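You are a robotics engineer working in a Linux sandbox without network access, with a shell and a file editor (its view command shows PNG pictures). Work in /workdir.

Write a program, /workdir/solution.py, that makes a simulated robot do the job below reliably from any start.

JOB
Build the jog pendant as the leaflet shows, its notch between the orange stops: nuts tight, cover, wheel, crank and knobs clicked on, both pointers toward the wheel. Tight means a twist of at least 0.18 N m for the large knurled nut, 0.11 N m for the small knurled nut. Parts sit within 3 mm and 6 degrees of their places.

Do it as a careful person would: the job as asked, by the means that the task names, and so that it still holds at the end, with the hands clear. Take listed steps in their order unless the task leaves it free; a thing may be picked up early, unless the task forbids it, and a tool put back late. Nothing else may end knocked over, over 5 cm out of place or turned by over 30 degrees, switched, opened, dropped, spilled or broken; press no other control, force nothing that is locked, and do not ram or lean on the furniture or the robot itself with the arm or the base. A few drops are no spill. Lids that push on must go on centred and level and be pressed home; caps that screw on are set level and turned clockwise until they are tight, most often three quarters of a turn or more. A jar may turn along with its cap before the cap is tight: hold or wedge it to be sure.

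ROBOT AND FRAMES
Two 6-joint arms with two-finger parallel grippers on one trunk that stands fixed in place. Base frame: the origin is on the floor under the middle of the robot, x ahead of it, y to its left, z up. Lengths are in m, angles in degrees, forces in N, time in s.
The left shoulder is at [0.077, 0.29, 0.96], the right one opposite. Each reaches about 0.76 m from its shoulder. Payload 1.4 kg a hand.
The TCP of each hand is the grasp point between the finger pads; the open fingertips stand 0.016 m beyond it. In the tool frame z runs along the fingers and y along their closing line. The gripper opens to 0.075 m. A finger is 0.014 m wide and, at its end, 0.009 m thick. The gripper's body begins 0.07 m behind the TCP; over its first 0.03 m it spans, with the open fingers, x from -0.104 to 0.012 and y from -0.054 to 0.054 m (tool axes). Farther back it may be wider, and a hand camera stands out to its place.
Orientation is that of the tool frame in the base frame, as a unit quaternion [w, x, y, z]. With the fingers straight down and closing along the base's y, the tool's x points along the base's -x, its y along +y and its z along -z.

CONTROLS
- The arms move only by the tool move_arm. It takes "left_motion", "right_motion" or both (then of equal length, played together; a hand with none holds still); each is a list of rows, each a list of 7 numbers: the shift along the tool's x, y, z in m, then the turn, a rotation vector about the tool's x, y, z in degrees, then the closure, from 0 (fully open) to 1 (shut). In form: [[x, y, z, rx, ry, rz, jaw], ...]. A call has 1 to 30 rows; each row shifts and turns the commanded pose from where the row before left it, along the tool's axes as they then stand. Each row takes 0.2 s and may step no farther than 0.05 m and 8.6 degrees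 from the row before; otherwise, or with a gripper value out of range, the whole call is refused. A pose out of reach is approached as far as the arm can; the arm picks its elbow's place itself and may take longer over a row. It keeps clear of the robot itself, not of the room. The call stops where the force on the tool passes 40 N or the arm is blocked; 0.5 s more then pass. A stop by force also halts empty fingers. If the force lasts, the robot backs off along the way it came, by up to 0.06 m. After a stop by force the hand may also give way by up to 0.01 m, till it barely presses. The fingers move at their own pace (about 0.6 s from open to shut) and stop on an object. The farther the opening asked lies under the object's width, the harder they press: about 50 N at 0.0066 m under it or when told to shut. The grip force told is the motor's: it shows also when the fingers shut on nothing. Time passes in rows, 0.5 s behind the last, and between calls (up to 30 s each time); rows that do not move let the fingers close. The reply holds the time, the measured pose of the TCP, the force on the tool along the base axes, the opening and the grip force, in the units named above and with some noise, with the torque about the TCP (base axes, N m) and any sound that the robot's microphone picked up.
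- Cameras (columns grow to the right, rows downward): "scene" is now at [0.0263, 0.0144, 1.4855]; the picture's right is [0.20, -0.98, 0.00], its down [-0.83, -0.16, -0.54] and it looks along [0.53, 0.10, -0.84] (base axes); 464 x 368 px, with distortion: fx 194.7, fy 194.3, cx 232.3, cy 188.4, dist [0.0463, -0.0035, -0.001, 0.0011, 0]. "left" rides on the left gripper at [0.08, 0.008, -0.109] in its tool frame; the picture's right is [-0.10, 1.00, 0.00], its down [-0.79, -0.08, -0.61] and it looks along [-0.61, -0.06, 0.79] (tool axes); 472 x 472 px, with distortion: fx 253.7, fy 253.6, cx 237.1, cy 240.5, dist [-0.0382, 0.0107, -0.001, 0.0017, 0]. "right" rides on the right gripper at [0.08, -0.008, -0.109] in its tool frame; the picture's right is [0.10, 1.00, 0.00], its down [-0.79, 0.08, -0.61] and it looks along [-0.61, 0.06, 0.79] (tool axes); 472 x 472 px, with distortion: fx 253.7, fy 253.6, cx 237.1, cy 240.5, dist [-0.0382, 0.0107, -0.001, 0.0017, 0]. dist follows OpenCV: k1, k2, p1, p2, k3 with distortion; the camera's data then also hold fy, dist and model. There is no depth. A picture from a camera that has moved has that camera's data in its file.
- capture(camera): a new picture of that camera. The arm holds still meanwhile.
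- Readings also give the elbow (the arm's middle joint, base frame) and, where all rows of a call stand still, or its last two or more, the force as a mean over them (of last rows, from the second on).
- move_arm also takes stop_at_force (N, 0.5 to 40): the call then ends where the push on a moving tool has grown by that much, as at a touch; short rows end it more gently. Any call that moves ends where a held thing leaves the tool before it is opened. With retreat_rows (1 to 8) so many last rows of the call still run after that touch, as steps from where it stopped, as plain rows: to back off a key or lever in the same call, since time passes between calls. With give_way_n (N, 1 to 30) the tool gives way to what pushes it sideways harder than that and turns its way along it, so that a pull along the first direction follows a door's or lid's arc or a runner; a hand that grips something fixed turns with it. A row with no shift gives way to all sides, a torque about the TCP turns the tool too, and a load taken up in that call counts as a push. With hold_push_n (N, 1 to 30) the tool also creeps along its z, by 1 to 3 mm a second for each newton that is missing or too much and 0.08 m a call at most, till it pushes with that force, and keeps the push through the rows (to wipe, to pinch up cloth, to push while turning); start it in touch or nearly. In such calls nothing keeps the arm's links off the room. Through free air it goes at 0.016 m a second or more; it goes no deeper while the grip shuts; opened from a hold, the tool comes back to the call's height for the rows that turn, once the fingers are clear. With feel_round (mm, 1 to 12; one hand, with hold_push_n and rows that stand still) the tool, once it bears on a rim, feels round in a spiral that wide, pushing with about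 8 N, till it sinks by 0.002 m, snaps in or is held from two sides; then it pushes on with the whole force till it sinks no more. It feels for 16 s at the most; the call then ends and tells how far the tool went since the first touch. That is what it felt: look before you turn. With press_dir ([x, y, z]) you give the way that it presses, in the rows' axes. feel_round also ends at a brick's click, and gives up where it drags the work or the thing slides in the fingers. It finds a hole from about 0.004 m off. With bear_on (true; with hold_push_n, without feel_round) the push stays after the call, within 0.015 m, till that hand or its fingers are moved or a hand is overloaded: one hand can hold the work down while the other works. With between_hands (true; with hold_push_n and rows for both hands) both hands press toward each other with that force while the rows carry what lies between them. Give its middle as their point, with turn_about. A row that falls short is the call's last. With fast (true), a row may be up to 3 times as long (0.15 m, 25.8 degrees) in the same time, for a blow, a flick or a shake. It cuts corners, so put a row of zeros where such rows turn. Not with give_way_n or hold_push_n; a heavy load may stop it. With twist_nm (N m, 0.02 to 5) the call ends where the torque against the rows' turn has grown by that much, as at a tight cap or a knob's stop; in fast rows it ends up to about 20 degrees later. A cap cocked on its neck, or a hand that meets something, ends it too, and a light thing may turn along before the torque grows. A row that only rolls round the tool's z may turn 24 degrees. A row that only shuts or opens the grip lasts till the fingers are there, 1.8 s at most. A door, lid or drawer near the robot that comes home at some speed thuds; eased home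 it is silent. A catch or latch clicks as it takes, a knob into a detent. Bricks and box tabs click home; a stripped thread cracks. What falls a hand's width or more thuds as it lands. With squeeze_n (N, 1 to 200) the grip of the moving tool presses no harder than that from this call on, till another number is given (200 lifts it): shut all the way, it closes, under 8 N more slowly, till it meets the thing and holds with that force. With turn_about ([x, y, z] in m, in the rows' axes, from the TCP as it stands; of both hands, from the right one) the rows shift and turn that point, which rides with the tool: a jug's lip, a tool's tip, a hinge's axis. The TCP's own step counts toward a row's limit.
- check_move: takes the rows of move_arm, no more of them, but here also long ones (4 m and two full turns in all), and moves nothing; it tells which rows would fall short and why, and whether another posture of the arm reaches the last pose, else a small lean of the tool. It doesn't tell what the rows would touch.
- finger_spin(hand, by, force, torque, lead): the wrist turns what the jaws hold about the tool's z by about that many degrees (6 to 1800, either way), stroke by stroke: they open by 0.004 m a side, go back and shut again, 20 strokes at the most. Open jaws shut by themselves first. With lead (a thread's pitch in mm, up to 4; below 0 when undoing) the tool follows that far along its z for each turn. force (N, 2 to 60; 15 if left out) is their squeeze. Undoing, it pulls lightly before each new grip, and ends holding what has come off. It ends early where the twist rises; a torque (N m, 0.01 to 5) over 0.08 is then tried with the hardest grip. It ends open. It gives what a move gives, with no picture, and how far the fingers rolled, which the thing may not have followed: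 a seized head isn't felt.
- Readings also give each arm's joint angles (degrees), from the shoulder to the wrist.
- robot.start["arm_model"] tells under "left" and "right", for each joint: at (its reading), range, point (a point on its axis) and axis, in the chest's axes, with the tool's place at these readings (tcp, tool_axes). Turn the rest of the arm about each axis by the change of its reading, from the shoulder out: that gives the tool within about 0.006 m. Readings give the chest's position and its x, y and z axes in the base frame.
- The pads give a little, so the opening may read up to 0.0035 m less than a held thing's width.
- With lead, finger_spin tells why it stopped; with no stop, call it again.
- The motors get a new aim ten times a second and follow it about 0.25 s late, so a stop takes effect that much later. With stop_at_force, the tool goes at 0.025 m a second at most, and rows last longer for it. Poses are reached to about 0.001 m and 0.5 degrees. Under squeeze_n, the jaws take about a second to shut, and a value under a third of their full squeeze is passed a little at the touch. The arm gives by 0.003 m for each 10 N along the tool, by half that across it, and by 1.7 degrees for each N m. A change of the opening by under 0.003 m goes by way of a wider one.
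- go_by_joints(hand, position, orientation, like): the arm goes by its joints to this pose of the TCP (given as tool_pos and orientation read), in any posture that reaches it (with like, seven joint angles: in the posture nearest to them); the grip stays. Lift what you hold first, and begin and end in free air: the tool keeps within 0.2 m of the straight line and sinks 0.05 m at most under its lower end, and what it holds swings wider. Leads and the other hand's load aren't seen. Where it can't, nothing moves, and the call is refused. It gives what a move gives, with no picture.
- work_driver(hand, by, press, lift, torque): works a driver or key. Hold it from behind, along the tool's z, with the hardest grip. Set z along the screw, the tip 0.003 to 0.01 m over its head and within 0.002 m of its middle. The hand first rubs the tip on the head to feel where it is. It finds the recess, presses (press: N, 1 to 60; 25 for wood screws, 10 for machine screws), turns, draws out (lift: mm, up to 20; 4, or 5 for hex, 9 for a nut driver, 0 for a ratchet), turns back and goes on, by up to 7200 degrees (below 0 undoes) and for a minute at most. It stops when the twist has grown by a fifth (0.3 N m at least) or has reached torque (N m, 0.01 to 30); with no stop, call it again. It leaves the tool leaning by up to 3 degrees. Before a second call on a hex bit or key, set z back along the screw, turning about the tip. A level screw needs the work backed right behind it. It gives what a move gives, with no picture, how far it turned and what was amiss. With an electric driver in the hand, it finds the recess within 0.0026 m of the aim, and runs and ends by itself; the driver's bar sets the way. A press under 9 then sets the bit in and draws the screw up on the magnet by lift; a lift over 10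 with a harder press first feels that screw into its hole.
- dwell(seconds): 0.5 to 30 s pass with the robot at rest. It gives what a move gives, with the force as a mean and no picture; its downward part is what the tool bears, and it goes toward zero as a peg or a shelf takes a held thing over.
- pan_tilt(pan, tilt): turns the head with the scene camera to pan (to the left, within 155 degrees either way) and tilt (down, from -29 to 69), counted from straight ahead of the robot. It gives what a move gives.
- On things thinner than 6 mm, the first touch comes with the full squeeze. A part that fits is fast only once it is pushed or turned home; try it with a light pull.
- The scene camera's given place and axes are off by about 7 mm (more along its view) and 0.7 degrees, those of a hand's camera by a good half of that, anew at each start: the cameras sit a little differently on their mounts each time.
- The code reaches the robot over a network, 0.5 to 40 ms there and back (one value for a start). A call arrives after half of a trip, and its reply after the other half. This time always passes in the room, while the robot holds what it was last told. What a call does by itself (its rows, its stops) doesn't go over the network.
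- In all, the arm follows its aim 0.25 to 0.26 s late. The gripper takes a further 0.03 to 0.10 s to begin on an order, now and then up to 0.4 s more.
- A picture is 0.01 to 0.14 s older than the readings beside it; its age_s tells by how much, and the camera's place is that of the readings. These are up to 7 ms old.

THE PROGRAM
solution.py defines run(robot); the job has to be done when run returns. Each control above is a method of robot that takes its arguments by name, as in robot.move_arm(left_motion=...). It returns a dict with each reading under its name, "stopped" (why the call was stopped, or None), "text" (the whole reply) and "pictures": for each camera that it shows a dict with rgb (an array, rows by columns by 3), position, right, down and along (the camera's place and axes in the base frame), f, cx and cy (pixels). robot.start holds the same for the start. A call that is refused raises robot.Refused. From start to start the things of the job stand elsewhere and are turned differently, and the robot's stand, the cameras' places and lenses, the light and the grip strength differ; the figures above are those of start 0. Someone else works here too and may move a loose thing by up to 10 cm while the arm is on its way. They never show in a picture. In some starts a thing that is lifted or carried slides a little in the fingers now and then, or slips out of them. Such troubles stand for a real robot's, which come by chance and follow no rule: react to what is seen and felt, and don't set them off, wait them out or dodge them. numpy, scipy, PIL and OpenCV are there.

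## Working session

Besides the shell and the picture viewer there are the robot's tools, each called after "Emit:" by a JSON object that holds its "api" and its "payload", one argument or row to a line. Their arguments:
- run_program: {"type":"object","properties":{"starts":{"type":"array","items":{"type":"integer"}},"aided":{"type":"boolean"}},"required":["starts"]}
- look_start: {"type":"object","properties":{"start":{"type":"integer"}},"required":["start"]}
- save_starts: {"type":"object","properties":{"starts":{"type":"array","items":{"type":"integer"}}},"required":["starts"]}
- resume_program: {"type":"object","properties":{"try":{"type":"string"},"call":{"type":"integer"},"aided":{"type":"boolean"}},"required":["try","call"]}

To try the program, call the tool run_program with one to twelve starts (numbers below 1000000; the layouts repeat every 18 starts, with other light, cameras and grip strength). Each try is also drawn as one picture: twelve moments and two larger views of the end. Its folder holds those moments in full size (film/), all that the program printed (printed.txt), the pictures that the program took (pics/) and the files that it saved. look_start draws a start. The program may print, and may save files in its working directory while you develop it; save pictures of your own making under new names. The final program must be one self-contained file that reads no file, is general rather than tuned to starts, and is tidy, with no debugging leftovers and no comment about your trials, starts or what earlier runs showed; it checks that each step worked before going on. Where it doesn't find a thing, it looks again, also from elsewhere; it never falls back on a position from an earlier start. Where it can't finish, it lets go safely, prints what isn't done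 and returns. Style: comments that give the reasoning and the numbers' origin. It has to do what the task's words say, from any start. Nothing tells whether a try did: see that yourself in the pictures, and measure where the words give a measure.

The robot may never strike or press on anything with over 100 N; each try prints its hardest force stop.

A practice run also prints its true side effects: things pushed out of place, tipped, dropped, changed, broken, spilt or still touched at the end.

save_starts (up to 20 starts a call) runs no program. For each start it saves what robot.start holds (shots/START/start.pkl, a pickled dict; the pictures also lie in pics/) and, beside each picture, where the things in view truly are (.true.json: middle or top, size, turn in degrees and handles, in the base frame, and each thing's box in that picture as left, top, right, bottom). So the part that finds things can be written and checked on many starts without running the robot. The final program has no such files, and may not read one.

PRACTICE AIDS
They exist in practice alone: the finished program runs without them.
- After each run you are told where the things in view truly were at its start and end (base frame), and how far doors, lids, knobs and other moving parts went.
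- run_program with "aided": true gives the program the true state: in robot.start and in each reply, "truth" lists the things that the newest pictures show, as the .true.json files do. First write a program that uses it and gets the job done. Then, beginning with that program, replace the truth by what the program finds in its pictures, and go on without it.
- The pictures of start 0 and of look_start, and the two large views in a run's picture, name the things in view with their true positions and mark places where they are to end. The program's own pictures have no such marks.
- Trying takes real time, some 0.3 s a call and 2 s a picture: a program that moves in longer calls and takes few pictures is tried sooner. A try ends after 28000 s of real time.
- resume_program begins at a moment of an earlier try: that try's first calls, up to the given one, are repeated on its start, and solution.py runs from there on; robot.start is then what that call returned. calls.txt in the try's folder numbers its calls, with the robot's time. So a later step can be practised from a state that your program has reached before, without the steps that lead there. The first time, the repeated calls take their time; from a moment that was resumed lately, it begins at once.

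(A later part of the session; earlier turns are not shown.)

```bash
cd /workdir && cat src/d_view.py src/df_find.py
```

```text
# ---------------------------------------------------------------------------
# Pictures, and fitting shapes to their edges.
# ---------------------------------------------------------------------------

# Ranges of log brightness, greenness and warmth against the mat's, which takes out light and colour cast.
COLOURS = {
    "mat": ((-0.7, 0.4), (-0.035, 0.05), (-0.08, 0.08)),
    "black": ((-9, -0.65), (-0.2, -0.05), (-0.2, 0.15)),
    "slate": ((-0.95, -0.25), (-0.16, -0.07), (-0.06, 0.03)),
    "grey": ((-0.7, 0.0), (-0.16, -0.07), (-0.06, 0.03)),
    "metal": ((-0.75, 9), (-0.18, -0.07), (-0.1, 0.16)),
    "mirror": ((-2.2, 9), (-0.18, -0.07), (-0.1, 0.18)),
    "pale": ((0.05, 9), (-0.18, -0.05), (-0.4, 0.2)),
    "green": ((-9, -0.2), (0.12, 9), (-0.6, 0.1)),
    "navy": ((-9, -0.35), (-0.2, 0.05), (-9, -0.35)),
    "blue": ((-0.45, 0.4), (-0.2, 0.1), (-9, -0.45)),
    "brass": ((-1.2, 9), (-0.06, 0.2), (0.25, 1.1)),
    "orange": ((-1.2, 0.4), (-0.35, 0.05), (0.9, 9)),
    "red": ((-9, 0.2), (-9, -0.22), (0.3, 9)),
}
COLOUR_SOFTNESS = (0.2, 0.03, 0.08)


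def distinctness(slope, level):
    """Relative contrast, saturating, so that faint edges on black count and glints do not dominate."""
    contrast = np.maximum(slope - 1.2, 0) / (level + 25)     # 1.2 grey levels a pixel is grain
    return contrast / (contrast + 0.08)


def sample(image, uv):
    return cv2.remap(image, np.float32(uv), None, cv2.INTER_LINEAR, borderMode=cv2.BORDER_REPLICATE)


class View:
    """A hand camera's picture, with the best known pose of the camera and of the gripper before it."""

    def __init__(self, picture, cam, gripper):
        self.f = vec(picture["f"], picture.get("fy", picture["f"]))
        self.centre = vec(picture["cx"], picture["cy"])
        self.dist = vec(*picture.get("dist", [0] * 5))
        self.image = cv2.GaussianBlur(picture["rgb"].astype(np.float32), (0, 0), 0.6)
        self.size = vec(*self.image.shape[1::-1])
        self.cam = cam
        self.gripper = gripper      # (shape, pose in the camera's frame), the two fingers first
        self.colours = {}
        self.anchored = False       # whether cam comes from the cradle in this very picture

    @property
    def slack(self):
        """Pixels by which it may disagree with another: the arm's readings are only good to a millimetre or two."""
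        return 0.3 if self.anchored else 2.0

    @property
    def eye(self):
        return self.cam[:3, 3]

    def pixels(self, points):
        p = (points - self.eye) @ self.cam[:3, :3]
        depth = np.maximum(p[..., 2], 1.0)
        x, y = p[..., 0] / depth, p[..., 1] / depth
        r2 = np.minimum(x * x + y * y, 4.0)
        k1, k2, p1, p2, k3 = self.dist
        gain = 1 + r2 * (k1 + r2 * (k2 + r2 * k3))
        return self.centre + self.f * np.stack([x * gain + 2 * p1 * x * y + p2 * (r2 + 2 * x * x),
                                                y * gain + 2 * p2 * x * y + p1 * (r2 + 2 * y * y)], -1)

    def rays(self, uv):
        flat = cv2.undistortPoints(np.float64((uv - self.centre) / self.f)[:, None], np.eye(3), self.dist)[:, 0]
        return np.c_[flat, np.ones(len(flat))] @ self.cam[:3, :3].T

    def clear(self):
        """1 where the gripper leaves the view free."""
        clear = np.ones(self.image.shape[:2], np.float32)
        for shape, T in self.gripper:
            for corners in shape.hulls:
                outline = cv2.convexHull(self.pixels(apply(self.cam @ T, corners)).astype(np.int32))
                cv2.fillConvexPoly(clear, outline, 0)
        return cv2.erode(clear, np.ones((7, 7)))

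    def tone(self):
        """Each pixel's log brightness, greenness and warmth, less the mat's."""
        r, g, b = np.moveaxis(np.log(self.image + 4), -1, 0)
        tone = np.stack([np.log(self.image.mean(axis=-1) + 1), g - (r + b) / 2, r - b], -1)
        # The fingers are a known grey, which tells roughly how the mat must look; then the mat tells it itself.
        backs = [apply(self.cam @ T, [(5.8, side * (0.5 - z / 6), z) for z in range(-45, -10, 3)])
                 for side, (_, T) in zip((-1, 1), self.gripper)]
        mat = np.median(sample(tone, self.pixels(np.array(backs))).reshape(-1, 3), axis=0) + (1.1, 0.08, -0.04)
        pixels = tone[::3, ::3][self.clear[::3, ::3] > 0]
        for window in ((0.7, 0.045, 0.09), (0.5, 0.03, 0.04)):
            near = (np.abs(pixels - mat) < window).all(axis=1)
            if near.sum() > 300:
                mat = np.median(pixels[near], axis=0)
        return tone - np.float32(mat)

    def colour(self, name):
        """How well each pixel fits the named colour (0 to 1)."""
        if name not in self.colours:
            low, high = np.float32(COLOURS[name]).T
            if self.eye[2] < 185:       # this close, the hand shades what lies between the fingers
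                low[0] -= 0.8
            outside = np.maximum(np.maximum(low - self.tone, self.tone - high), 0) / np.float32(COLOUR_SOFTNESS)
            self.colours[name] = np.clip(1 - outside, 0, 1).prod(axis=-1)
        return self.colours[name]

    def edge_maps(self):
        """For each of eight directions, how distinct an edge runs within about a pixel."""
        gx, gy = (cv2.Sobel(self.image, cv2.CV_32F, *d) / 8 for d in ((1, 0), (0, 1)))
        xx, xy, yy = (gx * gx).sum(2), (gx * gy).sum(2), (gy * gy).sum(2)
        strength = distinctness(np.sqrt(xx + yy), self.image.mean(axis=2))
        maps = []
        for angle in np.arange(8) * np.pi / 8:
            c, s = float(np.cos(angle)), float(np.sin(angle))
            aligned = (c * c * xx + 2 * c * s * xy + s * s * yy) / (xx + yy + 1e-6)
            maps.append(cv2.blur(strength * np.square(np.square(aligned)), (3, 3)))
        return np.array(maps)

    def sees(self, points, bodies=(), own=(), gripper=True):
        """Which points are in the picture and hidden by neither gripper, bodies nor their own shapes."""
        uv = self.pixels(points)
        seen = ((uv > 3) & (uv < self.size - 4)).all(axis=1)
        if not seen.any():
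            return seen
        # The gripper is grown a little, since an edge next to its outline is blurred into that.
        screens = [(s, T, -0.08) for s, T in own] + [(s, T, -0.25) for s, T in bodies]
        if gripper and not sample(self.clear, uv[None, seen]).all():
            screens += [(s, self.cam @ T, 0.8) for s, T in self.gripper]
        for shape, T, grow in screens:
            seen[seen] = ~shape.hides((points[seen] - T[:3, 3]) @ T[:3, :3], (self.eye - T[:3, 3]) @ T[:3, :3], grow)
        return seen

    def edges(self, own, bodies=(), gripper=True):
        """The visible edge points of the (shape, pose) pairs in own, their pixels and normals."""
        points, tangents = [], []
        for shape, T in own:
            p, t = shape.edges_from((self.eye - T[:3, 3]) @ T[:3, :3])
            points.append(apply(T, p))
            tangents.append(t @ T[:3, :3].T)
        points, tangents = np.vstack(points), np.vstack(tangents)
        side_on = np.abs((tangents * unit(points - self.eye)).sum(axis=1)) < 0.98
        keep = side_on & self.sees(points, bodies, own, gripper)
        points, tangents = points[keep], tangents[keep]
        uv = self.pixels(points)
        along = unit(self.pixels(points + 0.1 * tangents) - uv + 1e-12)
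        return points, uv, along[:, ::-1] * (-1, 1)

    def steps(self, uv, normals, reach):
        """Where the picture has a step along each normal, and how distinct it is (0 to 1)."""
        offsets = np.arange(-reach - 1, reach + 1.01, 0.5)
        across = uv[:, None] + offsets[None, :, None] * normals[:, None]
        left, middle, right = (sample(self.image, across + k * (normals[:, ::-1] * (1, -1))[:, None])
                               for k in (-1.2, 0, 1.2))
        profile = (left + middle + right) / 3
        slope = np.linalg.norm(profile[:, 2:] - profile[:, :-2], axis=2)
        a, b, c = slope[:, :-2], slope[:, 1:-1], slope[:, 2:]
        peak = (b >= a) & (b > c)
        at = offsets[2:-2] + 0.25 * peak * (a - c) / np.minimum(a - 2 * b + c, -1e-6)
        askew = np.linalg.norm(right - left, axis=2)[:, 2:-2] / 2.4 / (b + 1e-6)     # the step runs another way
        return at, peak * distinctness(b, profile[:, 2:-2].mean(axis=2)) / (1 + (askew / 0.5) ** 4)


def spread(*sd, axes=None):
    """The information matrix of a pose with these standard deviations along and about the axes."""
    R = np.kron(np.eye(2), np.eye(3) if axes is None else axes[:3, :3])
    return R @ np.diag(1 / np.square(sd)) @ R.T


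class Fit:
    """A fitted pose T, the share of its edges that were found, and the pictures' information on it."""

    def __init__(self, T, support=0.0, count=0, information=np.zeros((6, 6))):
        self.T, self.support, self.count, self.information = T, support, count, information
        self.quality = 0.0


def fit_edges(views, members, T, prior, bodies=(), reach=4.0, mean=None, gripper=True):
    """Move the rigid group of (shape, pose in the group) from T until its edges lie on the pictures'.

    Each edge point is drawn to the steps near it, within a range that shrinks from reach to a pixel.
    The prior (an information matrix) ties the pose to mean, which is T unless given. The pose is that
    in the first view; the others may shift by their slack.
    """
    mean, slips = T if mean is None else mean, np.zeros((len(views), 2))
    if len(members) == 1 and members[0][0].round:
        prior = prior + 1e4 * np.outer(*[np.r_[0, 0, 0, T[:3, 2]]] * 2)
    slacks = np.array([max(view.slack, views[0].slack) for view in views])
    for search in [reach / 2 ** k for k in range(4) if reach / 2 ** k > 3] + [3.0]:
        tracks = []
        for k, view in enumerate(views):
            points, uv, normals = view.edges([(s, T @ M) for s, M in members], bodies, gripper)
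            if len(points) >= 6:
                pull = np.column_stack([((view.pixels(points + 0.01 * e) - uv) * normals).sum(1) / 0.01
                                        for e in (X, Y, Z)])
                tracks.append((k, apply(inv(T), points), uv + slips[k], normals, pull,
                               *view.steps(uv + slips[k], normals, search)))
        if not tracks:
            return Fit(T)
        for sigma in np.geomspace(search / 2, max(0.7, search / 4), 5):
            H, g, found, slip_steps = np.zeros((6, 6)), np.zeros(6), [], []
            for k, local, uv, normals, pull, at, strength in tracks:
                points = apply(T, local)
                off = at - ((views[k].pixels(points) + slips[k] - uv) * normals).sum(1)[:, None]
                share = strength * np.exp(-0.5 * (off / sigma) ** 2)
                total = share.sum(1)
                found.append(total / (total + 0.25))
                # Neighbouring points err together, so each counts for 2 px rather than its own 0.4.
                J = np.c_[pull, np.radians(cross(points - T[:3, 3], pull)), normals]
                A, b = (J.T * found[-1]) @ J, J.T @ (found[-1] * (share * off).sum(1) / (total + 1e-9))
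                stiffness = 1 / slacks[k] ** 2 if k else 1e6
                give = np.linalg.inv(A[6:, 6:] + stiffness * np.eye(2))
                slip_steps.append((k, give @ (b[6:] - stiffness * slips[k]), give @ A[6:, :6]))
                H += A[:6, :6] - A[:6, 6:] @ slip_steps[-1][2]
                g += b[:6] - A[:6, 6:] @ slip_steps[-1][1]
            step = np.linalg.solve(H + prior, g - prior @ gap(T, mean))
            T = nudged(T, step)
            for k, own, coupled in slip_steps:
                slips[k] += own - coupled @ step
    found = np.concatenate(found)
    fit = Fit(T, found.sum() / (len(found) + 4), len(found), H)
    fit.slip = np.square(slips / np.maximum(slacks, 2)[:, None]).sum()
    return fit


# ---------------------------------------------------------------------------
# Finding things by colour and outline.
# ---------------------------------------------------------------------------

def slide(layers, which, uv, shifts):
    """The mean of layers[which] at the pixels uv, for each of the pixel shifts."""
    at = np.round(uv[:, None] + shifts).astype(int)
    return layers[which[:, None], at[..., 1].clip(0, layers.shape[1] - 1),
                  at[..., 0].clip(0, layers.shape[2] - 1)].mean(axis=0)


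def colour_scores(view, own, bodies=(), shifts=np.zeros((1, 2))):
    """How well the paints of the (shape, pose) pairs agree with the picture: each group has to."""
    groups = [(colour, apply(T, spots)) for shape, T in own for colour, spots in shape.paints]
    if not groups:
        return np.ones(len(shifts))
    spots, logs = np.vstack([spots for _, spots in groups]), []
    uv, seen = view.pixels(spots), view.sees(spots, bodies, own)
    group = np.repeat(np.arange(len(groups)), [len(spots) for _, spots in groups])
    for k in np.unique(group[seen]):
        mine = uv[seen & (group == k)]
        logs.append(np.log(0.1 + 0.9 * slide(view.colour(groups[k][0])[None], np.zeros(len(mine), int), mine, shifts)))
    return np.exp(np.mean(logs, axis=0)) if logs else np.full(len(shifts), 0.6)


def best_matches(views, members, poses, reach, bodies=(), gripper=True, axes=np.eye(3)):
    """The poses, each slid along the first two axes by up to reach mm to where it matches best; best first."""
    pixel = np.linalg.norm(poses[0][:3, 3] - views[0].eye) / views[0].f[0]
    count = int(np.clip(reach / pixel / 1.3, 2, 20))
    moves = np.mgrid[-count:count + 1, -count:count + 1].reshape(2, -1).T * reach / count @ axes[:3, :2].T
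    matches = []
    for T in poses:
        own, total = [(s, T @ M) for s, M in members], np.zeros(len(moves))
        for view in views:
            points, uv, normals = view.edges(own, bodies, gripper)
            if len(uv) >= 10:
                every, middle = len(uv) // 130 + 1, points.mean(axis=0)
                directions = np.round(np.arctan2(normals[:, 1], normals[:, 0]) / (np.pi / 8)).astype(int) % 8
                shifts = view.pixels(middle + moves) - view.pixels(middle)
                scores = slide(view.edge_maps, directions[::every], uv[::every], shifts)
                scores = scores * np.sqrt(colour_scores(view, own, bodies, shifts)) * len(uv) / (len(uv) + 4)
                if view is not views[0]:
                    scores = cv2.dilate(scores.reshape(2 * count + 1, -1), np.ones((3, 3))).ravel()
                total += scores
        matches.append((total.max(), shifted(T, moves[total.argmax()])))
    return [T for _, T in sorted(matches, key=lambda m: -m[0])]


def locate(views, shape, poses, prior, reach, bodies=(), tries=3, mean=None, search=4.0, riders=()):
    """The best fit of a shape, and the riders fixed to it, near one of the poses; with its quality (0 to about 0.7)."""
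    best, members = Fit(poses[0]), [(shape, pose()), *riders]
    for T in best_matches(views, members, poses, reach, bodies)[:tries]:
        fit = fit_edges(views, members, T, prior, bodies, search, mean)
        if fit.count:
            own = [(s, fit.T @ M) for s, M in members]
            colours = np.mean([colour_scores(view, own, bodies)[0] for view in views])
            fit.quality = fit.support * np.sqrt(colours) - 0.01 * fit.slip
        if fit.quality > best.quality:
            best = fit
    return best


def find_cradle(view):
    """The cradle's fit, found by its four orange stops, whose spread in the picture tells the distance."""
    orange, best = (view.colour("orange") * view.clear > 0.7).astype(np.uint8), Fit(pose())
    count, clusters = cv2.connectedComponents(cv2.dilate(orange, np.ones((35, 35))))
    for k in range(1, count):
        uv = np.argwhere((clusters == k) & (orange > 0))[:, ::-1]
        if len(uv) < 60:
            continue
        rays = view.rays(uv)
        rays /= np.maximum(-rays[:, 2:], 0.1)
        spreads, axes = np.linalg.eigh(np.cov(rays[:, :2].T))
        yaw = np.degrees(np.arctan2(axes[1, 0], axes[0, 0]))
        # The stops' middle lies 71 mm from the cradle's and 20 mm up; they spread by 30 mm across.
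        poses = [pose(view.eye + rays.mean(axis=0) * 30 * scale / np.sqrt(spreads[1]), yaw=yaw + flip + turn)
                 @ pose((71, 0, -20))
                 for flip in (0, 180) for turn in (-6, -3, 0, 3, 6) for scale in (0.9, 0.95, 1, 1.05, 1.1)]
        fit = locate([view], CRADLE.shape, poses, spread(20, 20, 20, 5, 5, 5), 12, tries=5, search=10)
        best = max(best, fit, key=lambda fit: fit.quality)
    return best


class Plan:
    """The colours of several views, laid out as seen from above on level planes."""

    CELL = 2.5

    def __init__(self, views, low, high):
        self.views, self.layers = views, {}
        self.grid = np.stack(np.meshgrid(*[np.arange(a, b, self.CELL) for a, b in zip(low, high)], indexing="ij"), -1)
        self.region = np.ones(self.grid.shape[:2], bool)      # where proposals are made

    def mat_region(self):
        """The cells of the mat, with the things on it filled in: a rectangle, less what hides its far side."""
        def disc(radius):
            return cv2.getStructuringElement(cv2.MORPH_ELLIPSE, (2 * int(radius / self.CELL) + 1,) * 2)
        mat = cv2.morphologyEx(np.uint8(self.layer("mat", 0) > 0.6), cv2.MORPH_OPEN, disc(5))
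        patches = cv2.connectedComponents(mat, connectivity=4)[1]
        mat = np.uint8(patches == 1 + np.bincount(patches.ravel(), minlength=2)[1:].argmax())
        mat = cv2.morphologyEx(np.pad(mat, 30), cv2.MORPH_CLOSE, disc(60))[30:-30, 30:-30] > 0
        rows, columns = mat.sum(axis=1), mat.sum(axis=0)
        mat &= (rows > 0.3 * rows.max())[:, None] & (columns > 0.3 * columns.max())
        return np.maximum.accumulate(mat[::-1])[::-1] & np.maximum.accumulate(mat.any(axis=1))[:, None]

    def layer(self, colour, z):
        z = 3 * round(z / 3)
        if z not in self.layers:
            points = np.dstack([self.grid, np.full(self.grid.shape[:2], z)])
            self.layers[z] = []
            for view in self.views:
                uv, ray = np.float32(view.pixels(points)), points - view.eye
                weight = cv2.remap(view.clear, uv, None, cv2.INTER_NEAREST) * (ray @ view.cam[:3, 2] > 20)
                # Near views from straight above count most: less is hidden in them.
                weight *= (ray[..., 2] / np.square(ray).sum(axis=2) * 300) ** 4
                self.layers[z].append((view, uv, weight))
        if (colour, z) not in self.layers:
            total = sum(w * cv2.remap(v.colour(colour), uv, None, cv2.INTER_LINEAR) for v, uv, w in self.layers[z])
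            self.layers[colour, z] = np.float32((total + 2e-4) / (sum(w for _, _, w in self.layers[z]) + 1e-3))
        return self.layers[colour, z]

    def mean_over(self, colour, spots):
        """For each cell, the mean match of the colour at the spots, counted from that cell."""
        total = np.zeros(self.grid.shape[:2], np.float32)
        for x, y, z in spots:
            move = np.float32([[1, 0, -round(y / self.CELL)], [0, 1, -round(x / self.CELL)]])
            total += cv2.warpAffine(self.layer(colour, z), move, total.shape[::-1], flags=cv2.INTER_NEAREST)
        return total / len(spots)

    def proposals(self, kind, count):
        """Up to count poses where the colours suggest such a thing in one of its stances."""
        best, which, poses = np.zeros(self.grid.shape[:2]), np.zeros(self.grid.shape[:2], int), []
        for stance in kind.stances:
            turn = kind.turn if tilt_of(stance) < 1 else 360 if tilt_of(stance) < 179 else kind.turn
            for yaw in np.arange(0, max(turn, 1), 7.5 if kind.radius > 50 else 22.5):
                T = pose(yaw=yaw) @ stance
                groups = [self.mean_over(colour, apply(T, spots)) for colour, spots in kind.shape.paints]
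                colour, spots = kind.shape.paints[0]
                halo = halo_of(apply(T, kind.shape.corners), apply(T, spots)[:, 2].mean())
                score = np.prod(np.array(groups) + 0.05, axis=0) ** (1 / len(groups))
                score *= 1 - 0.8 * self.mean_over(colour, halo)
                which[score > best] = len(poses)
                best = np.maximum(best, score)
                poses.append(T)
        found, best = [], best * self.region
        top = best.max()
        while len(found) < count and best.max() > max(0.25, 0.5 * top):
            cell = np.unravel_index(best.argmax(), best.shape)
            found.append(shifted(poses[which[cell]], np.r_[self.grid[cell], 0]))
            best[np.linalg.norm(self.grid - self.grid[cell], axis=2) < min(kind.radius, 25) + 3] = 0
        return found


def halo_of(corners, z, count=20):
    """Points at height z that run 5 mm outside the outline of the corners as seen from above."""
    outline = corners[ConvexHull(corners[:, :2]).vertices, :2]
    outline = np.vstack([outline, outline[:1]])
    run = np.r_[0, np.cumsum(np.linalg.norm(np.diff(outline, axis=0), axis=1))]
    at = (np.arange(count) + 0.5) / count * run[-1]
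    here, ahead = (np.column_stack([np.interp(at + d, run, c) for c in outline.T]) for d in (0, 0.1))
    return np.c_[here + 5 * unit(ahead - here)[:, ::-1] * (1, -1), np.full(count, z)]


class Thing:
    """A thing on the bench: its pose, and how well the pictures showed it."""

    def __init__(self, kind, T, quality=0.0):
        self.kind, self.T, self.quality = kind, T, quality
        self.fixed = False      # part of the assembly

    @property
    def body(self):
        return self.kind.shape, self.T

    @property
    def middle(self):
        return apply(self.T, self.kind.middle)

    @property
    def corners(self):
        return apply(self.T, self.kind.shape.corners)

    def clashes(self, other):
        """Whether the two would have to be inside each other."""
        for a, b in ((self, other), (other, self)):
            points = np.vstack([a.middle] + [apply(a.T, spots) for _, spots in a.kind.shape.paints])
            planes = b.kind.envelope
            depth = -(apply(inv(b.T), points) @ planes[:, :3].T + planes[:, 3]).max(axis=1)
            if depth[0] > 0.5 or (depth > -1).mean() > 0.4:
                return True
        return False


FLAT = spread(5, 5, 1.2, 0.4, 0.4, 6)       # a thing that stands on the mat
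PROPPED = spread(5, 5, 5, 8, 8, 6)          # a thing that lies on another


def on_mat(kind, T):
    return shifted(T, -Z * apply(T, kind.shape.corners)[:, 2].min())


def turned(kind, T, axis_angle):
    """T turned about the thing's middle."""
    middle = apply(T, kind.middle)
    return pose(middle, rot(axis_angle)) @ shifted(T, -middle)


def examine(views, kind, guess, bodies=(), reach=12.0):
    """The Thing of this kind that the views show near the guess: on the mat, or else propped up."""
    if kind.turn == 0 and tilt_of(guess) < 45:
        yaws = [0]
    elif kind.radius > 50:
        yaws = [flip + d for flip in range(0, kind.turn, 180) for d in (-4, 0, 4)]
    else:
        yaws = np.arange(0, kind.turn or 360, 15)
    fit = locate(views, kind.shape, [on_mat(kind, turned(kind, guess, Z * yaw)) for yaw in yaws], FLAT, reach, bodies)
    if tilt_of(guess) > 3 or guess[2, 3] > 3.5:
        kept = locate(views, kind.shape, [guess], PROPPED, reach, bodies)
        if kept.quality > fit.quality + 0.015:
            fit = kept
    if kind.may_lean and fit.quality > 0.15:
        base = fit.T if fit.quality > 0.3 else guess
        poses = [shifted(on_mat(kind, base), Z * z) for z in (8, 14)]
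        poses += [on_mat(kind, turned(kind, base, rot(Z * way) @ X * tilt))
                  for tilt in (10, 20, 30) for way in range(0, 360, 45 if tilt < 15 else 30)]
        propped = locate(views, kind.shape, poses, PROPPED, reach, bodies, tries=5)
        if propped.quality > fit.quality + 0.015 and apply(propped.T, kind.shape.corners)[:, 2].min() > -5:
            fit = propped
    return Thing(kind, fit.T, fit.quality)


def mat_round(views, thing, bodies):
    """The share of the thing's outline beside which the mat shows."""
    halo, shows = halo_of(thing.corners, 0), []
    for view in views:
        seen = view.sees(halo, bodies, [thing.body])
        shows += list(sample(view.colour("mat"), view.pixels(halo)[None])[0, seen])
    return (np.sum(shows) + 1) / (len(shows) + 2)


def best_views(views, kind, T, bodies, count, least=0.45):
    """The views that show most of the thing, and at least that share of it; the nearest first."""
    spots = apply(T, np.vstack([spots for _, spots in kind.shape.paints] + [kind.shape.points[::7]]))
    shares, distances = np.array([(v.sees(spots, bodies).mean(), np.linalg.norm(v.eye - T[:3, 3])) for v in views]).T
    worth = shares ** 3 / distances * (shares >= least) * (distances < 400)
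    return [views[k] for k in np.argsort(worth)[::-1][:count] if worth[k] > max(worth) / 3]


def identify(plan, wanted, known):
    """The things of the wanted kinds (a kind is listed once for each) that the plan's views show."""
    found, wanted, candidates = [], list(wanted), []

    def judge(kind, T):
        bodies = [thing.body for thing in known + found]
        views = best_views(plan.views, kind, T, bodies, 2)
        thing = examine(views, kind, T, bodies) if views else Thing(kind, T)
        # A real thing has some mat round it, unlike its drawing on the leaflet or a patch of a larger thing.
        thing.quality *= min(1.0, 0.6 + mat_round(views, thing, bodies))
        return thing

    for kind in dict.fromkeys(wanted):
        for T in plan.proposals(kind, wanted.count(kind) + 3):
            if not any(map(Thing(kind, T).clashes, known)):
                candidates.append(judge(kind, T))
    while candidates:
        thing = max(candidates, key=lambda thing: thing.quality)
        candidates.remove(thing)
        if thing.quality > 0.36 and thing.kind in wanted and not any(map(thing.clashes, known + found)):
            wanted.remove(thing.kind)
            found.append(thing)
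    return found
```

```bash
cd /workdir && cat src/e_arm.py
```

```text
# ---------------------------------------------------------------------------
# The arms.
# ---------------------------------------------------------------------------

DOWN = np.diag([-1.0, 1.0, -1.0])     # fingers straight down, closing along the base's y
FULL_OPENING = 75.0
TIP = 17.3      # the fingertips touch 1.3 mm beyond the 16 mm of their outline


class Trouble(Exception):
    """A step cannot be done the way it was tried."""


class Bump(Trouble):
    """The arm met something in what was taken for free air."""


def hand_pose(p, yaw=0.0, lean=0.0):
    """A tool pose with the fingers down, turned by yaw, their tips leaning away from the camera."""
    return pose(p, rot(Z * yaw) @ rot(-Y * lean) @ DOWN)


def finger_shape(side):
    """One finger (inner face at y = 0) in the tool's frame, with the edges of its outline."""
    def mirrored(*points):
        return [(x, side * y, z) for x, y, z in points]
    s = Shape()
    inner = mirrored((5.4, 0.1, 16), (-5.4, 0.1, 16), (-16.95, 0, 3), (-42.3, 1.7, -25))
    outer = mirrored((5.4, 0.1, 16), (5.4, 2.85, 16), (5.7, 7.55, -11.3), (5.85, 21.5, -45))
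    for chain in (inner, outer):
        for a, b in zip(chain, chain[1:]):
            s.line(a, b)
    s.solid(inner[:3] + outer[1:3] + mirrored((-5.4, 2.85, 16), (5.7, 0, -11.3), (-30, 0.5, -11.3), (-30, 7.5, -11.3)))
    s.solid(mirrored(*[(x, y, z) for z, back, thick in ((-11.3, -30, 7.55), (-70, -83, 32))
                       for x in (5.9, back) for y in (0.5, thick)]))
    return s


FINGERS = {side: finger_shape(side) for side in (-1, 1)}
PALM = Shape()
PALM.box(-104, 13, -75, 75, -140, -58, edges=False)


def fingers_at(opening):
    return [(FINGERS[side], pose(Y * side * opening / 2)) for side in FINGERS]


@functools.lru_cache(maxsize=None)
def hand_points(opening):
    """Points on the fingers, close together near the tips, and under the gripper's body and camera."""
    points = []
    for z in (TIP, 14, 11, 8, 4, 0, -5, -11, -18, -26, -35, -45, -57):
        back, thick = (np.interp(z, (-70, -11.3, 16), values) for values in ((-83, -30, -5.4), (32, 7.6, 3.5)))
        for x, y in itertools.product(np.linspace(back, 5.8, min(8, int(2 - back / 2.5))), (0, thick)):
            points += [(x, side * (opening / 2 + y), z) for side in (-1, 1)]
    points += itertools.product(np.linspace(-104, 12, 9), np.linspace(-54, 54, 7), [-70])
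    points += itertools.product((-104, -60), (-65, 0, 65), (-100, -130))
    points += itertools.product((35, 60), (-35, 0, 35), [-105])
    points += itertools.product((80, 100), (-35, 0, 35), (-100, -135))
    return np.array(points, float)


WRIST = vec(-45, 0, -166)     # where the last two joints' axes meet, by the arm's model
BULK = np.vstack([hand_points(FULL_OPENING)[::3], hand_points(FULL_OPENING)[-30:],
                  [WRIST + (x, y, z) for x, y in ((60, 0), (-60, 0), (0, 60), (0, -60)) for z in (0, -75)]])


class Link:
    """The robot, with its newest readings."""

    def __init__(self, robot):
        self.robot, self.state = robot, dict(robot.start)
        self.sounds = []

    def call(self, name, **arguments):
        try:
            reply = getattr(self.robot, name)(**arguments)
        except self.robot.Refused as refusal:
            raise Trouble(f"{name} was refused: {refusal}") from None
        self.state.update(reply)
        if reply.get("heard"):
            self.sounds.append(str(reply["heard"]))
        return reply


def told_camera(picture):
    return pose(1000 * vec(*picture["position"]),
                Rotation.from_matrix(np.array([picture[k] for k in ("right", "down", "along")]).T).as_matrix())


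class Arm:
    """One arm, commanded in true poses of the cradle's frame.

    The readings are off by several degrees, which is modelled as an offset for each joint and a shift
    of the arm's foot. Both are fitted to pictures that show the cradle.
    """

    JOINTS = [0, 1, 3, 4, 5, 6]       # the third of the seven readings is a dummy
    # The first joint and the foot also take up the error in the first guess of the cradle's pose.
    ERROR_SPREAD = vec(5, 1, 1, 4, 4, 5, 40, 40, 30)
    PLAY = vec(0.15, 0.1, 0.12, 0.3, 0.3, 0.3, 0.5, 0.5, 0.5)     # what no such model explains

    def __init__(self, link, side):
        self.link, self.side = link, side
        model, chest = link.state["arm_model"][side], 1000 * vec(*link.state["chest position"])
        self.zero, self.range = (np.array(model[k], float)[self.JOINTS] for k in ("at", "range"))
        self.pivots = 1000 * np.array(model["point"])[self.JOINTS] + chest
        self.axes = unit(np.array(model["axis"], float)[self.JOINTS])
        self.home = pose(1000 * vec(*model["tcp"]) + chest,
                         Rotation.from_matrix(np.array(model["tool_axes"]).T).as_matrix())
        self.mount = inv(self.home) @ told_camera(link.state["pictures"][side])
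        self.base = pose()            # the robot's frame in the cradle's
        self.drift = pose()           # what the newest picture adds to the model, good near where it was taken
        self.errors, self.doubt, self.sightings = np.zeros(9), np.diag(self.ERROR_SPREAD ** 2), []
        self.command = self.joints()  # the joint angles of the pose last asked for, from which rows count
        self.span = FULL_OPENING      # the opening last asked for
        self.held, self.hold = None, None     # the thing in the fingers, and its pose in the tool's frame

    def read(self, name):
        return self.link.state[f"{self.side}_{name}"]

    def joints(self):
        return np.array(self.read("joint angles"), float)[self.JOINTS]

    def opening(self):
        return 1000 * self.read("opening")

    @property
    def shoulder(self):
        return apply(self.base, self.pivots[0] + self.errors[6:])

    def bearing(self, point):
        """The yaw of the line from the shoulder to the point."""
        return np.degrees(np.arctan2(*(point - self.shoulder)[1::-1]))

    def chain(self, q):
        """The tool's pose at these joint angles, with the joints' axes and pivots, in the robot's frame."""
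        T, axes, pivots = np.eye(4), [], []
        for axis, pivot, angle in zip(self.axes, self.pivots, q - self.zero):
            axes.append(T[:3, :3] @ axis)
            pivots.append(T[:3, :3] @ pivot + T[:3, 3])
            R = rot(axis * angle)
            T = T @ pose(pivot - R @ pivot, R)
        return T @ self.home, np.array(axes), np.array(pivots)

    def model(self, q):
        """The modelled tool pose, and how each error would move what rides with it at the cradle's origin."""
        T, axes, pivots = self.chain(q + self.errors[:6])
        foot = self.base @ pose(self.errors[6:])
        axes, pivots = axes @ foot[:3, :3].T, apply(foot, pivots)
        return foot @ T, np.block([[np.radians(cross(pivots, axes)).T, foot[:3, :3]], [axes.T, np.zeros((3, 3))]])

    def tool(self):
        return self.drift @ self.model(self.joints())[0]

    def solve(self, T, margin=3.0, leeway=0.0):
        """The joint readings that put the tool truly at T (but for leeway in its roll), or None if out of reach."""
        low, high = self.range[:, 0] + margin, self.range[:, 1] - margin
        low[2] += 17 + margin     # a nearly straight elbow sags and answers badly
        goal, weights = inv(self.drift @ self.base @ pose(self.errors[6:])) @ T, vec(1, 1, 1, 5, 5, 5)
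        out = goal[:3, 3] - 150 * goal[:3, 2] - self.pivots[0]
        q, last = vec(self.axes[0, 2] * np.degrees(np.arctan2(out[1], out[0])), 45, 70, 50, 90, 0), np.inf
        for k in range(30):
            now, axes, pivots = self.chain(q + self.errors[:6])
            miss = gap(goal, now) * weights
            size = np.linalg.norm(miss)
            if size < 0.02:
                roll = wrap(q[5])
                q[5] = np.clip(roll, low[5], high[5])
                return q if abs(roll - q[5]) <= leeway else None
            if k > 8 and size > 0.9 * last:
                break
            J = np.vstack([np.radians(cross(axes, now[:3, 3] - pivots)).T, axes.T]) * weights[:, None]
            step, last = np.linalg.solve(J.T @ J + 0.01 * np.eye(6), J.T @ miss), size
            q = q + step * min(1.0, 45 / np.abs(step).max())
            q[:5] = np.clip(q[:5], low[:5], high[:5])
        return None

    def uncertainty(self):
        """The covariance of the pose in which the cradle will appear to the camera."""
        J = self.model(self.joints())[1]
        return J @ (self.doubt + np.diag((2 * self.PLAY) ** 2)) @ J.T

    def learn(self, cradle, information):
        """Refit the errors with one more sighting: the cradle's pose in the tool's frame."""
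        self.sightings.append((self.joints(), cradle, np.linalg.inv(information / 4 + spread(*[50] * 6))))
        for _ in range(3):
            H = np.diag(1 / self.ERROR_SPREAD ** 2)
            g = -H @ self.errors
            for q, seen, covariance in self.sightings:
                T, J = self.model(q)
                miss, W = gap(pose(), T @ seen), np.linalg.inv(covariance + J * self.PLAY ** 2 @ J.T)
                if len(self.sightings) > 4:
                    W /= 1 + miss @ W @ miss / 30
                H, g = H + J.T @ W @ J, g + J.T @ W @ miss
            self.errors = self.errors + np.linalg.solve(H, g)
        self.doubt = np.linalg.inv(H)

    def view(self):
        picture = self.link.call("capture", camera=self.side)["pictures"][self.side]
        parts = fingers_at(self.opening()) + [(PALM, pose())]
        return View(picture, self.tool() @ self.mount, [(shape, inv(self.mount) @ T) for shape, T in parts])

    def measure_mount(self):
        """Correct the camera's place on the gripper, which is told to only 4 mm, by the fingers' outlines."""
        information = spread(6, 6, 6, 0.25, 0.25, 0.25)
        for span in (FULL_OPENING, 45, 20):
            self.jaws(span)
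            view, tool, fingers = self.view(), self.tool(), fingers_at(span)
            nearer = unit(view.eye - tool[:3, 3])
            starts = best_matches([view], fingers, [shifted(tool, nearer * d) for d in range(-18, 19, 3)], 14,
                                  gripper=False, axes=view.cam)
            fit = max((fit_edges([view], fingers, T, information, reach=6, mean=tool, gripper=False) for T in starts[:4]),
                      key=lambda fit: fit.support)
            if fit.support > 0.5:
                self.mount, information = inv(fit.T) @ view.cam, information + fit.information / 4
            dbg("mount", self.side, self.mount[:3, 3], fit.support, quiet=True)
        self.jaws(FULL_OPENING)

    def row(self, step=None):
        step = pose() if step is None else step
        return [float(v) for v in (*step[:3, 3] / 1000, *rotvec(step[:3, :3]), 1 - self.span / FULL_OPENING)]

    def send(self, rows, **options):
        """Play the rows; returns why the arm stopped early, or None."""
        for k in range(0, len(rows), 30):
            reply = self.link.call("move_arm", **{f"{self.side}_motion": rows[k:k + 30]}, **options)
            if reply["stopped"]:
                self.command = self.joints()
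                return reply["stopped"]
            if "out of reach" in reply["text"]:
                self.settle()
                return "out of reach"
            if "leant on" in reply["text"] and not options:
                return "it leant on something"
        return None

    def settle(self):
        """Command the pose that is read, so that it is known again what the rows count from."""
        self.command = self.joints()
        self.link.call("go_by_joints", hand=self.side, position=list(self.read("tool_pos")),
                       orientation=list(self.read("orientation")), like=list(self.read("joint angles")))

    def rows_between(self, start, target, pace):
        """Rows from one set of joint angles to another: straight, turning the way the joints allow, easing in and out."""
        turns = [self.chain(start + t * (target - start))[0] for t in np.linspace(0, 1, 7)]
        a, b = turns[0][:3, 3], turns[-1][:3, 3]
        turn = 6 * max(np.linalg.norm(gap(u, v)[3:]) for u, v in zip(turns, turns[1:]))
        count = int(max(np.linalg.norm(b - a) / pace, turn / min(8.0, pace / 2.5)) - 0.2) + 1
        speeds = np.ones(count) if pace < 4 else np.r_[0.3, 0.7, np.ones(count - 1), 0.6, 0.3, 0.1]
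        path = []
        for t in np.r_[0, np.cumsum(speeds) / speeds.sum()]:
            T, p = self.chain(start + t * (target - start))[0], a + t * (b - a)
            # The fingers stand 45 mm off the wrist's axis, so a turn on the spot can take the wrist out of reach.
            straight, by_joints = ((point - self.pivots[0]) * (1, 1, 0) for point in (p, T[:3, 3]))
            excess = max(0.0, np.linalg.norm(straight) - np.linalg.norm(by_joints)) * (turn > 10)
            path.append(pose(p - excess * unit(straight), T[:3, :3]))
        return [self.row(inv(u) @ v) for u, v in zip(path, path[1:])]

    def within_reach(self, goal, most=120):
        """The pose, drawn toward the shoulder as far as the reach demands, with its joint angles."""
        inward = unit((self.shoulder - goal[:3, 3]) * (1, 1, 0))
        for pull in np.arange(0, np.sqrt(most), 0.7) ** 2:
            q = self.solve(shifted(goal, inward * pull), margin=0.5, leeway=8)
            if q is not None:
                return shifted(goal, inward * pull), q
        raise Trouble(f"the {self.side} arm cannot reach {np.round(goal[:3, 3])}")

    def aimed(self):
        """Where the tool would come to rest in free air under the present command."""
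        return self.drift @ self.model(self.command)[0]

    def follow(self, poses, pace, **options):
        """Play rows through the true poses."""
        rows = []
        for goal in poses:
            target = self.within_reach(goal, 12)[1]
            rows += self.rows_between(self.command, target, pace)
            self.command = target
        stopped = self.send(rows, **options)
        if stopped:
            raise (Trouble if "left the tool" in stopped else Bump)(f"the {self.side} arm was stopped: {stopped}")

    def trace(self, poses, **options):
        """Rows through the true poses without easing; returns why the arm stopped early, or None."""
        rows = []
        for goal in poses:
            target = self.within_reach(goal, 12)[1]
            a, b = self.chain(self.command)[0], self.chain(target)[0]
            step = gap(b, a)
            count = int(np.linalg.norm(step[3:]) / (25 if options.get("fast") else 8.55)) + 1
            path = [nudged(a, step * k / count) for k in range(count + 1)]
            rows += [self.row(inv(u) @ v) for u, v in zip(path, path[1:])]
            self.command = target
        return self.send(rows, **options)

    def move(self, goal, pace=35.0):
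        """Move through free air. Friction leaves the arm a millimetre or two off; more than that is mended."""
        for _ in range(3):
            self.follow([goal], pace)
            off = np.linalg.norm(gap(self.tool(), self.aimed())[:3])
            self.command = self.command + (0.3 if off < 6 else 1.0) * (self.joints() - self.command)
            if off < 6:
                return

    def creep(self, *steps, about=None, pace=2.5):
        """Shift (and turn) the command slowly, step by step: only then does the arm keep to within a millimetre of it."""
        poses, about = [self.aimed()], pose() if about is None else about
        for step in steps:
            poses.append(nudged(poses[-1] @ about, np.r_[step, np.zeros(6 - len(step))]) @ inv(about))
        self.follow(poses[1:], pace)

    def push(self):
        """The force with which the hand bears down, good to 1.5 N."""
        return self.read("contact_force")[2]

    def twist(self):
        """The torque with which the wrist turns clockwise; friction alone accounts for up to 0.1 N m."""
        return self.read("wrist_torque")[2]

    def grips(self):
        return self.span == 0 and self.opening() > 2

    def jaws(self, span, **options):
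        self.span = float(np.clip(span, 0, FULL_OPENING))
        return self.send([self.row()], **options)
```

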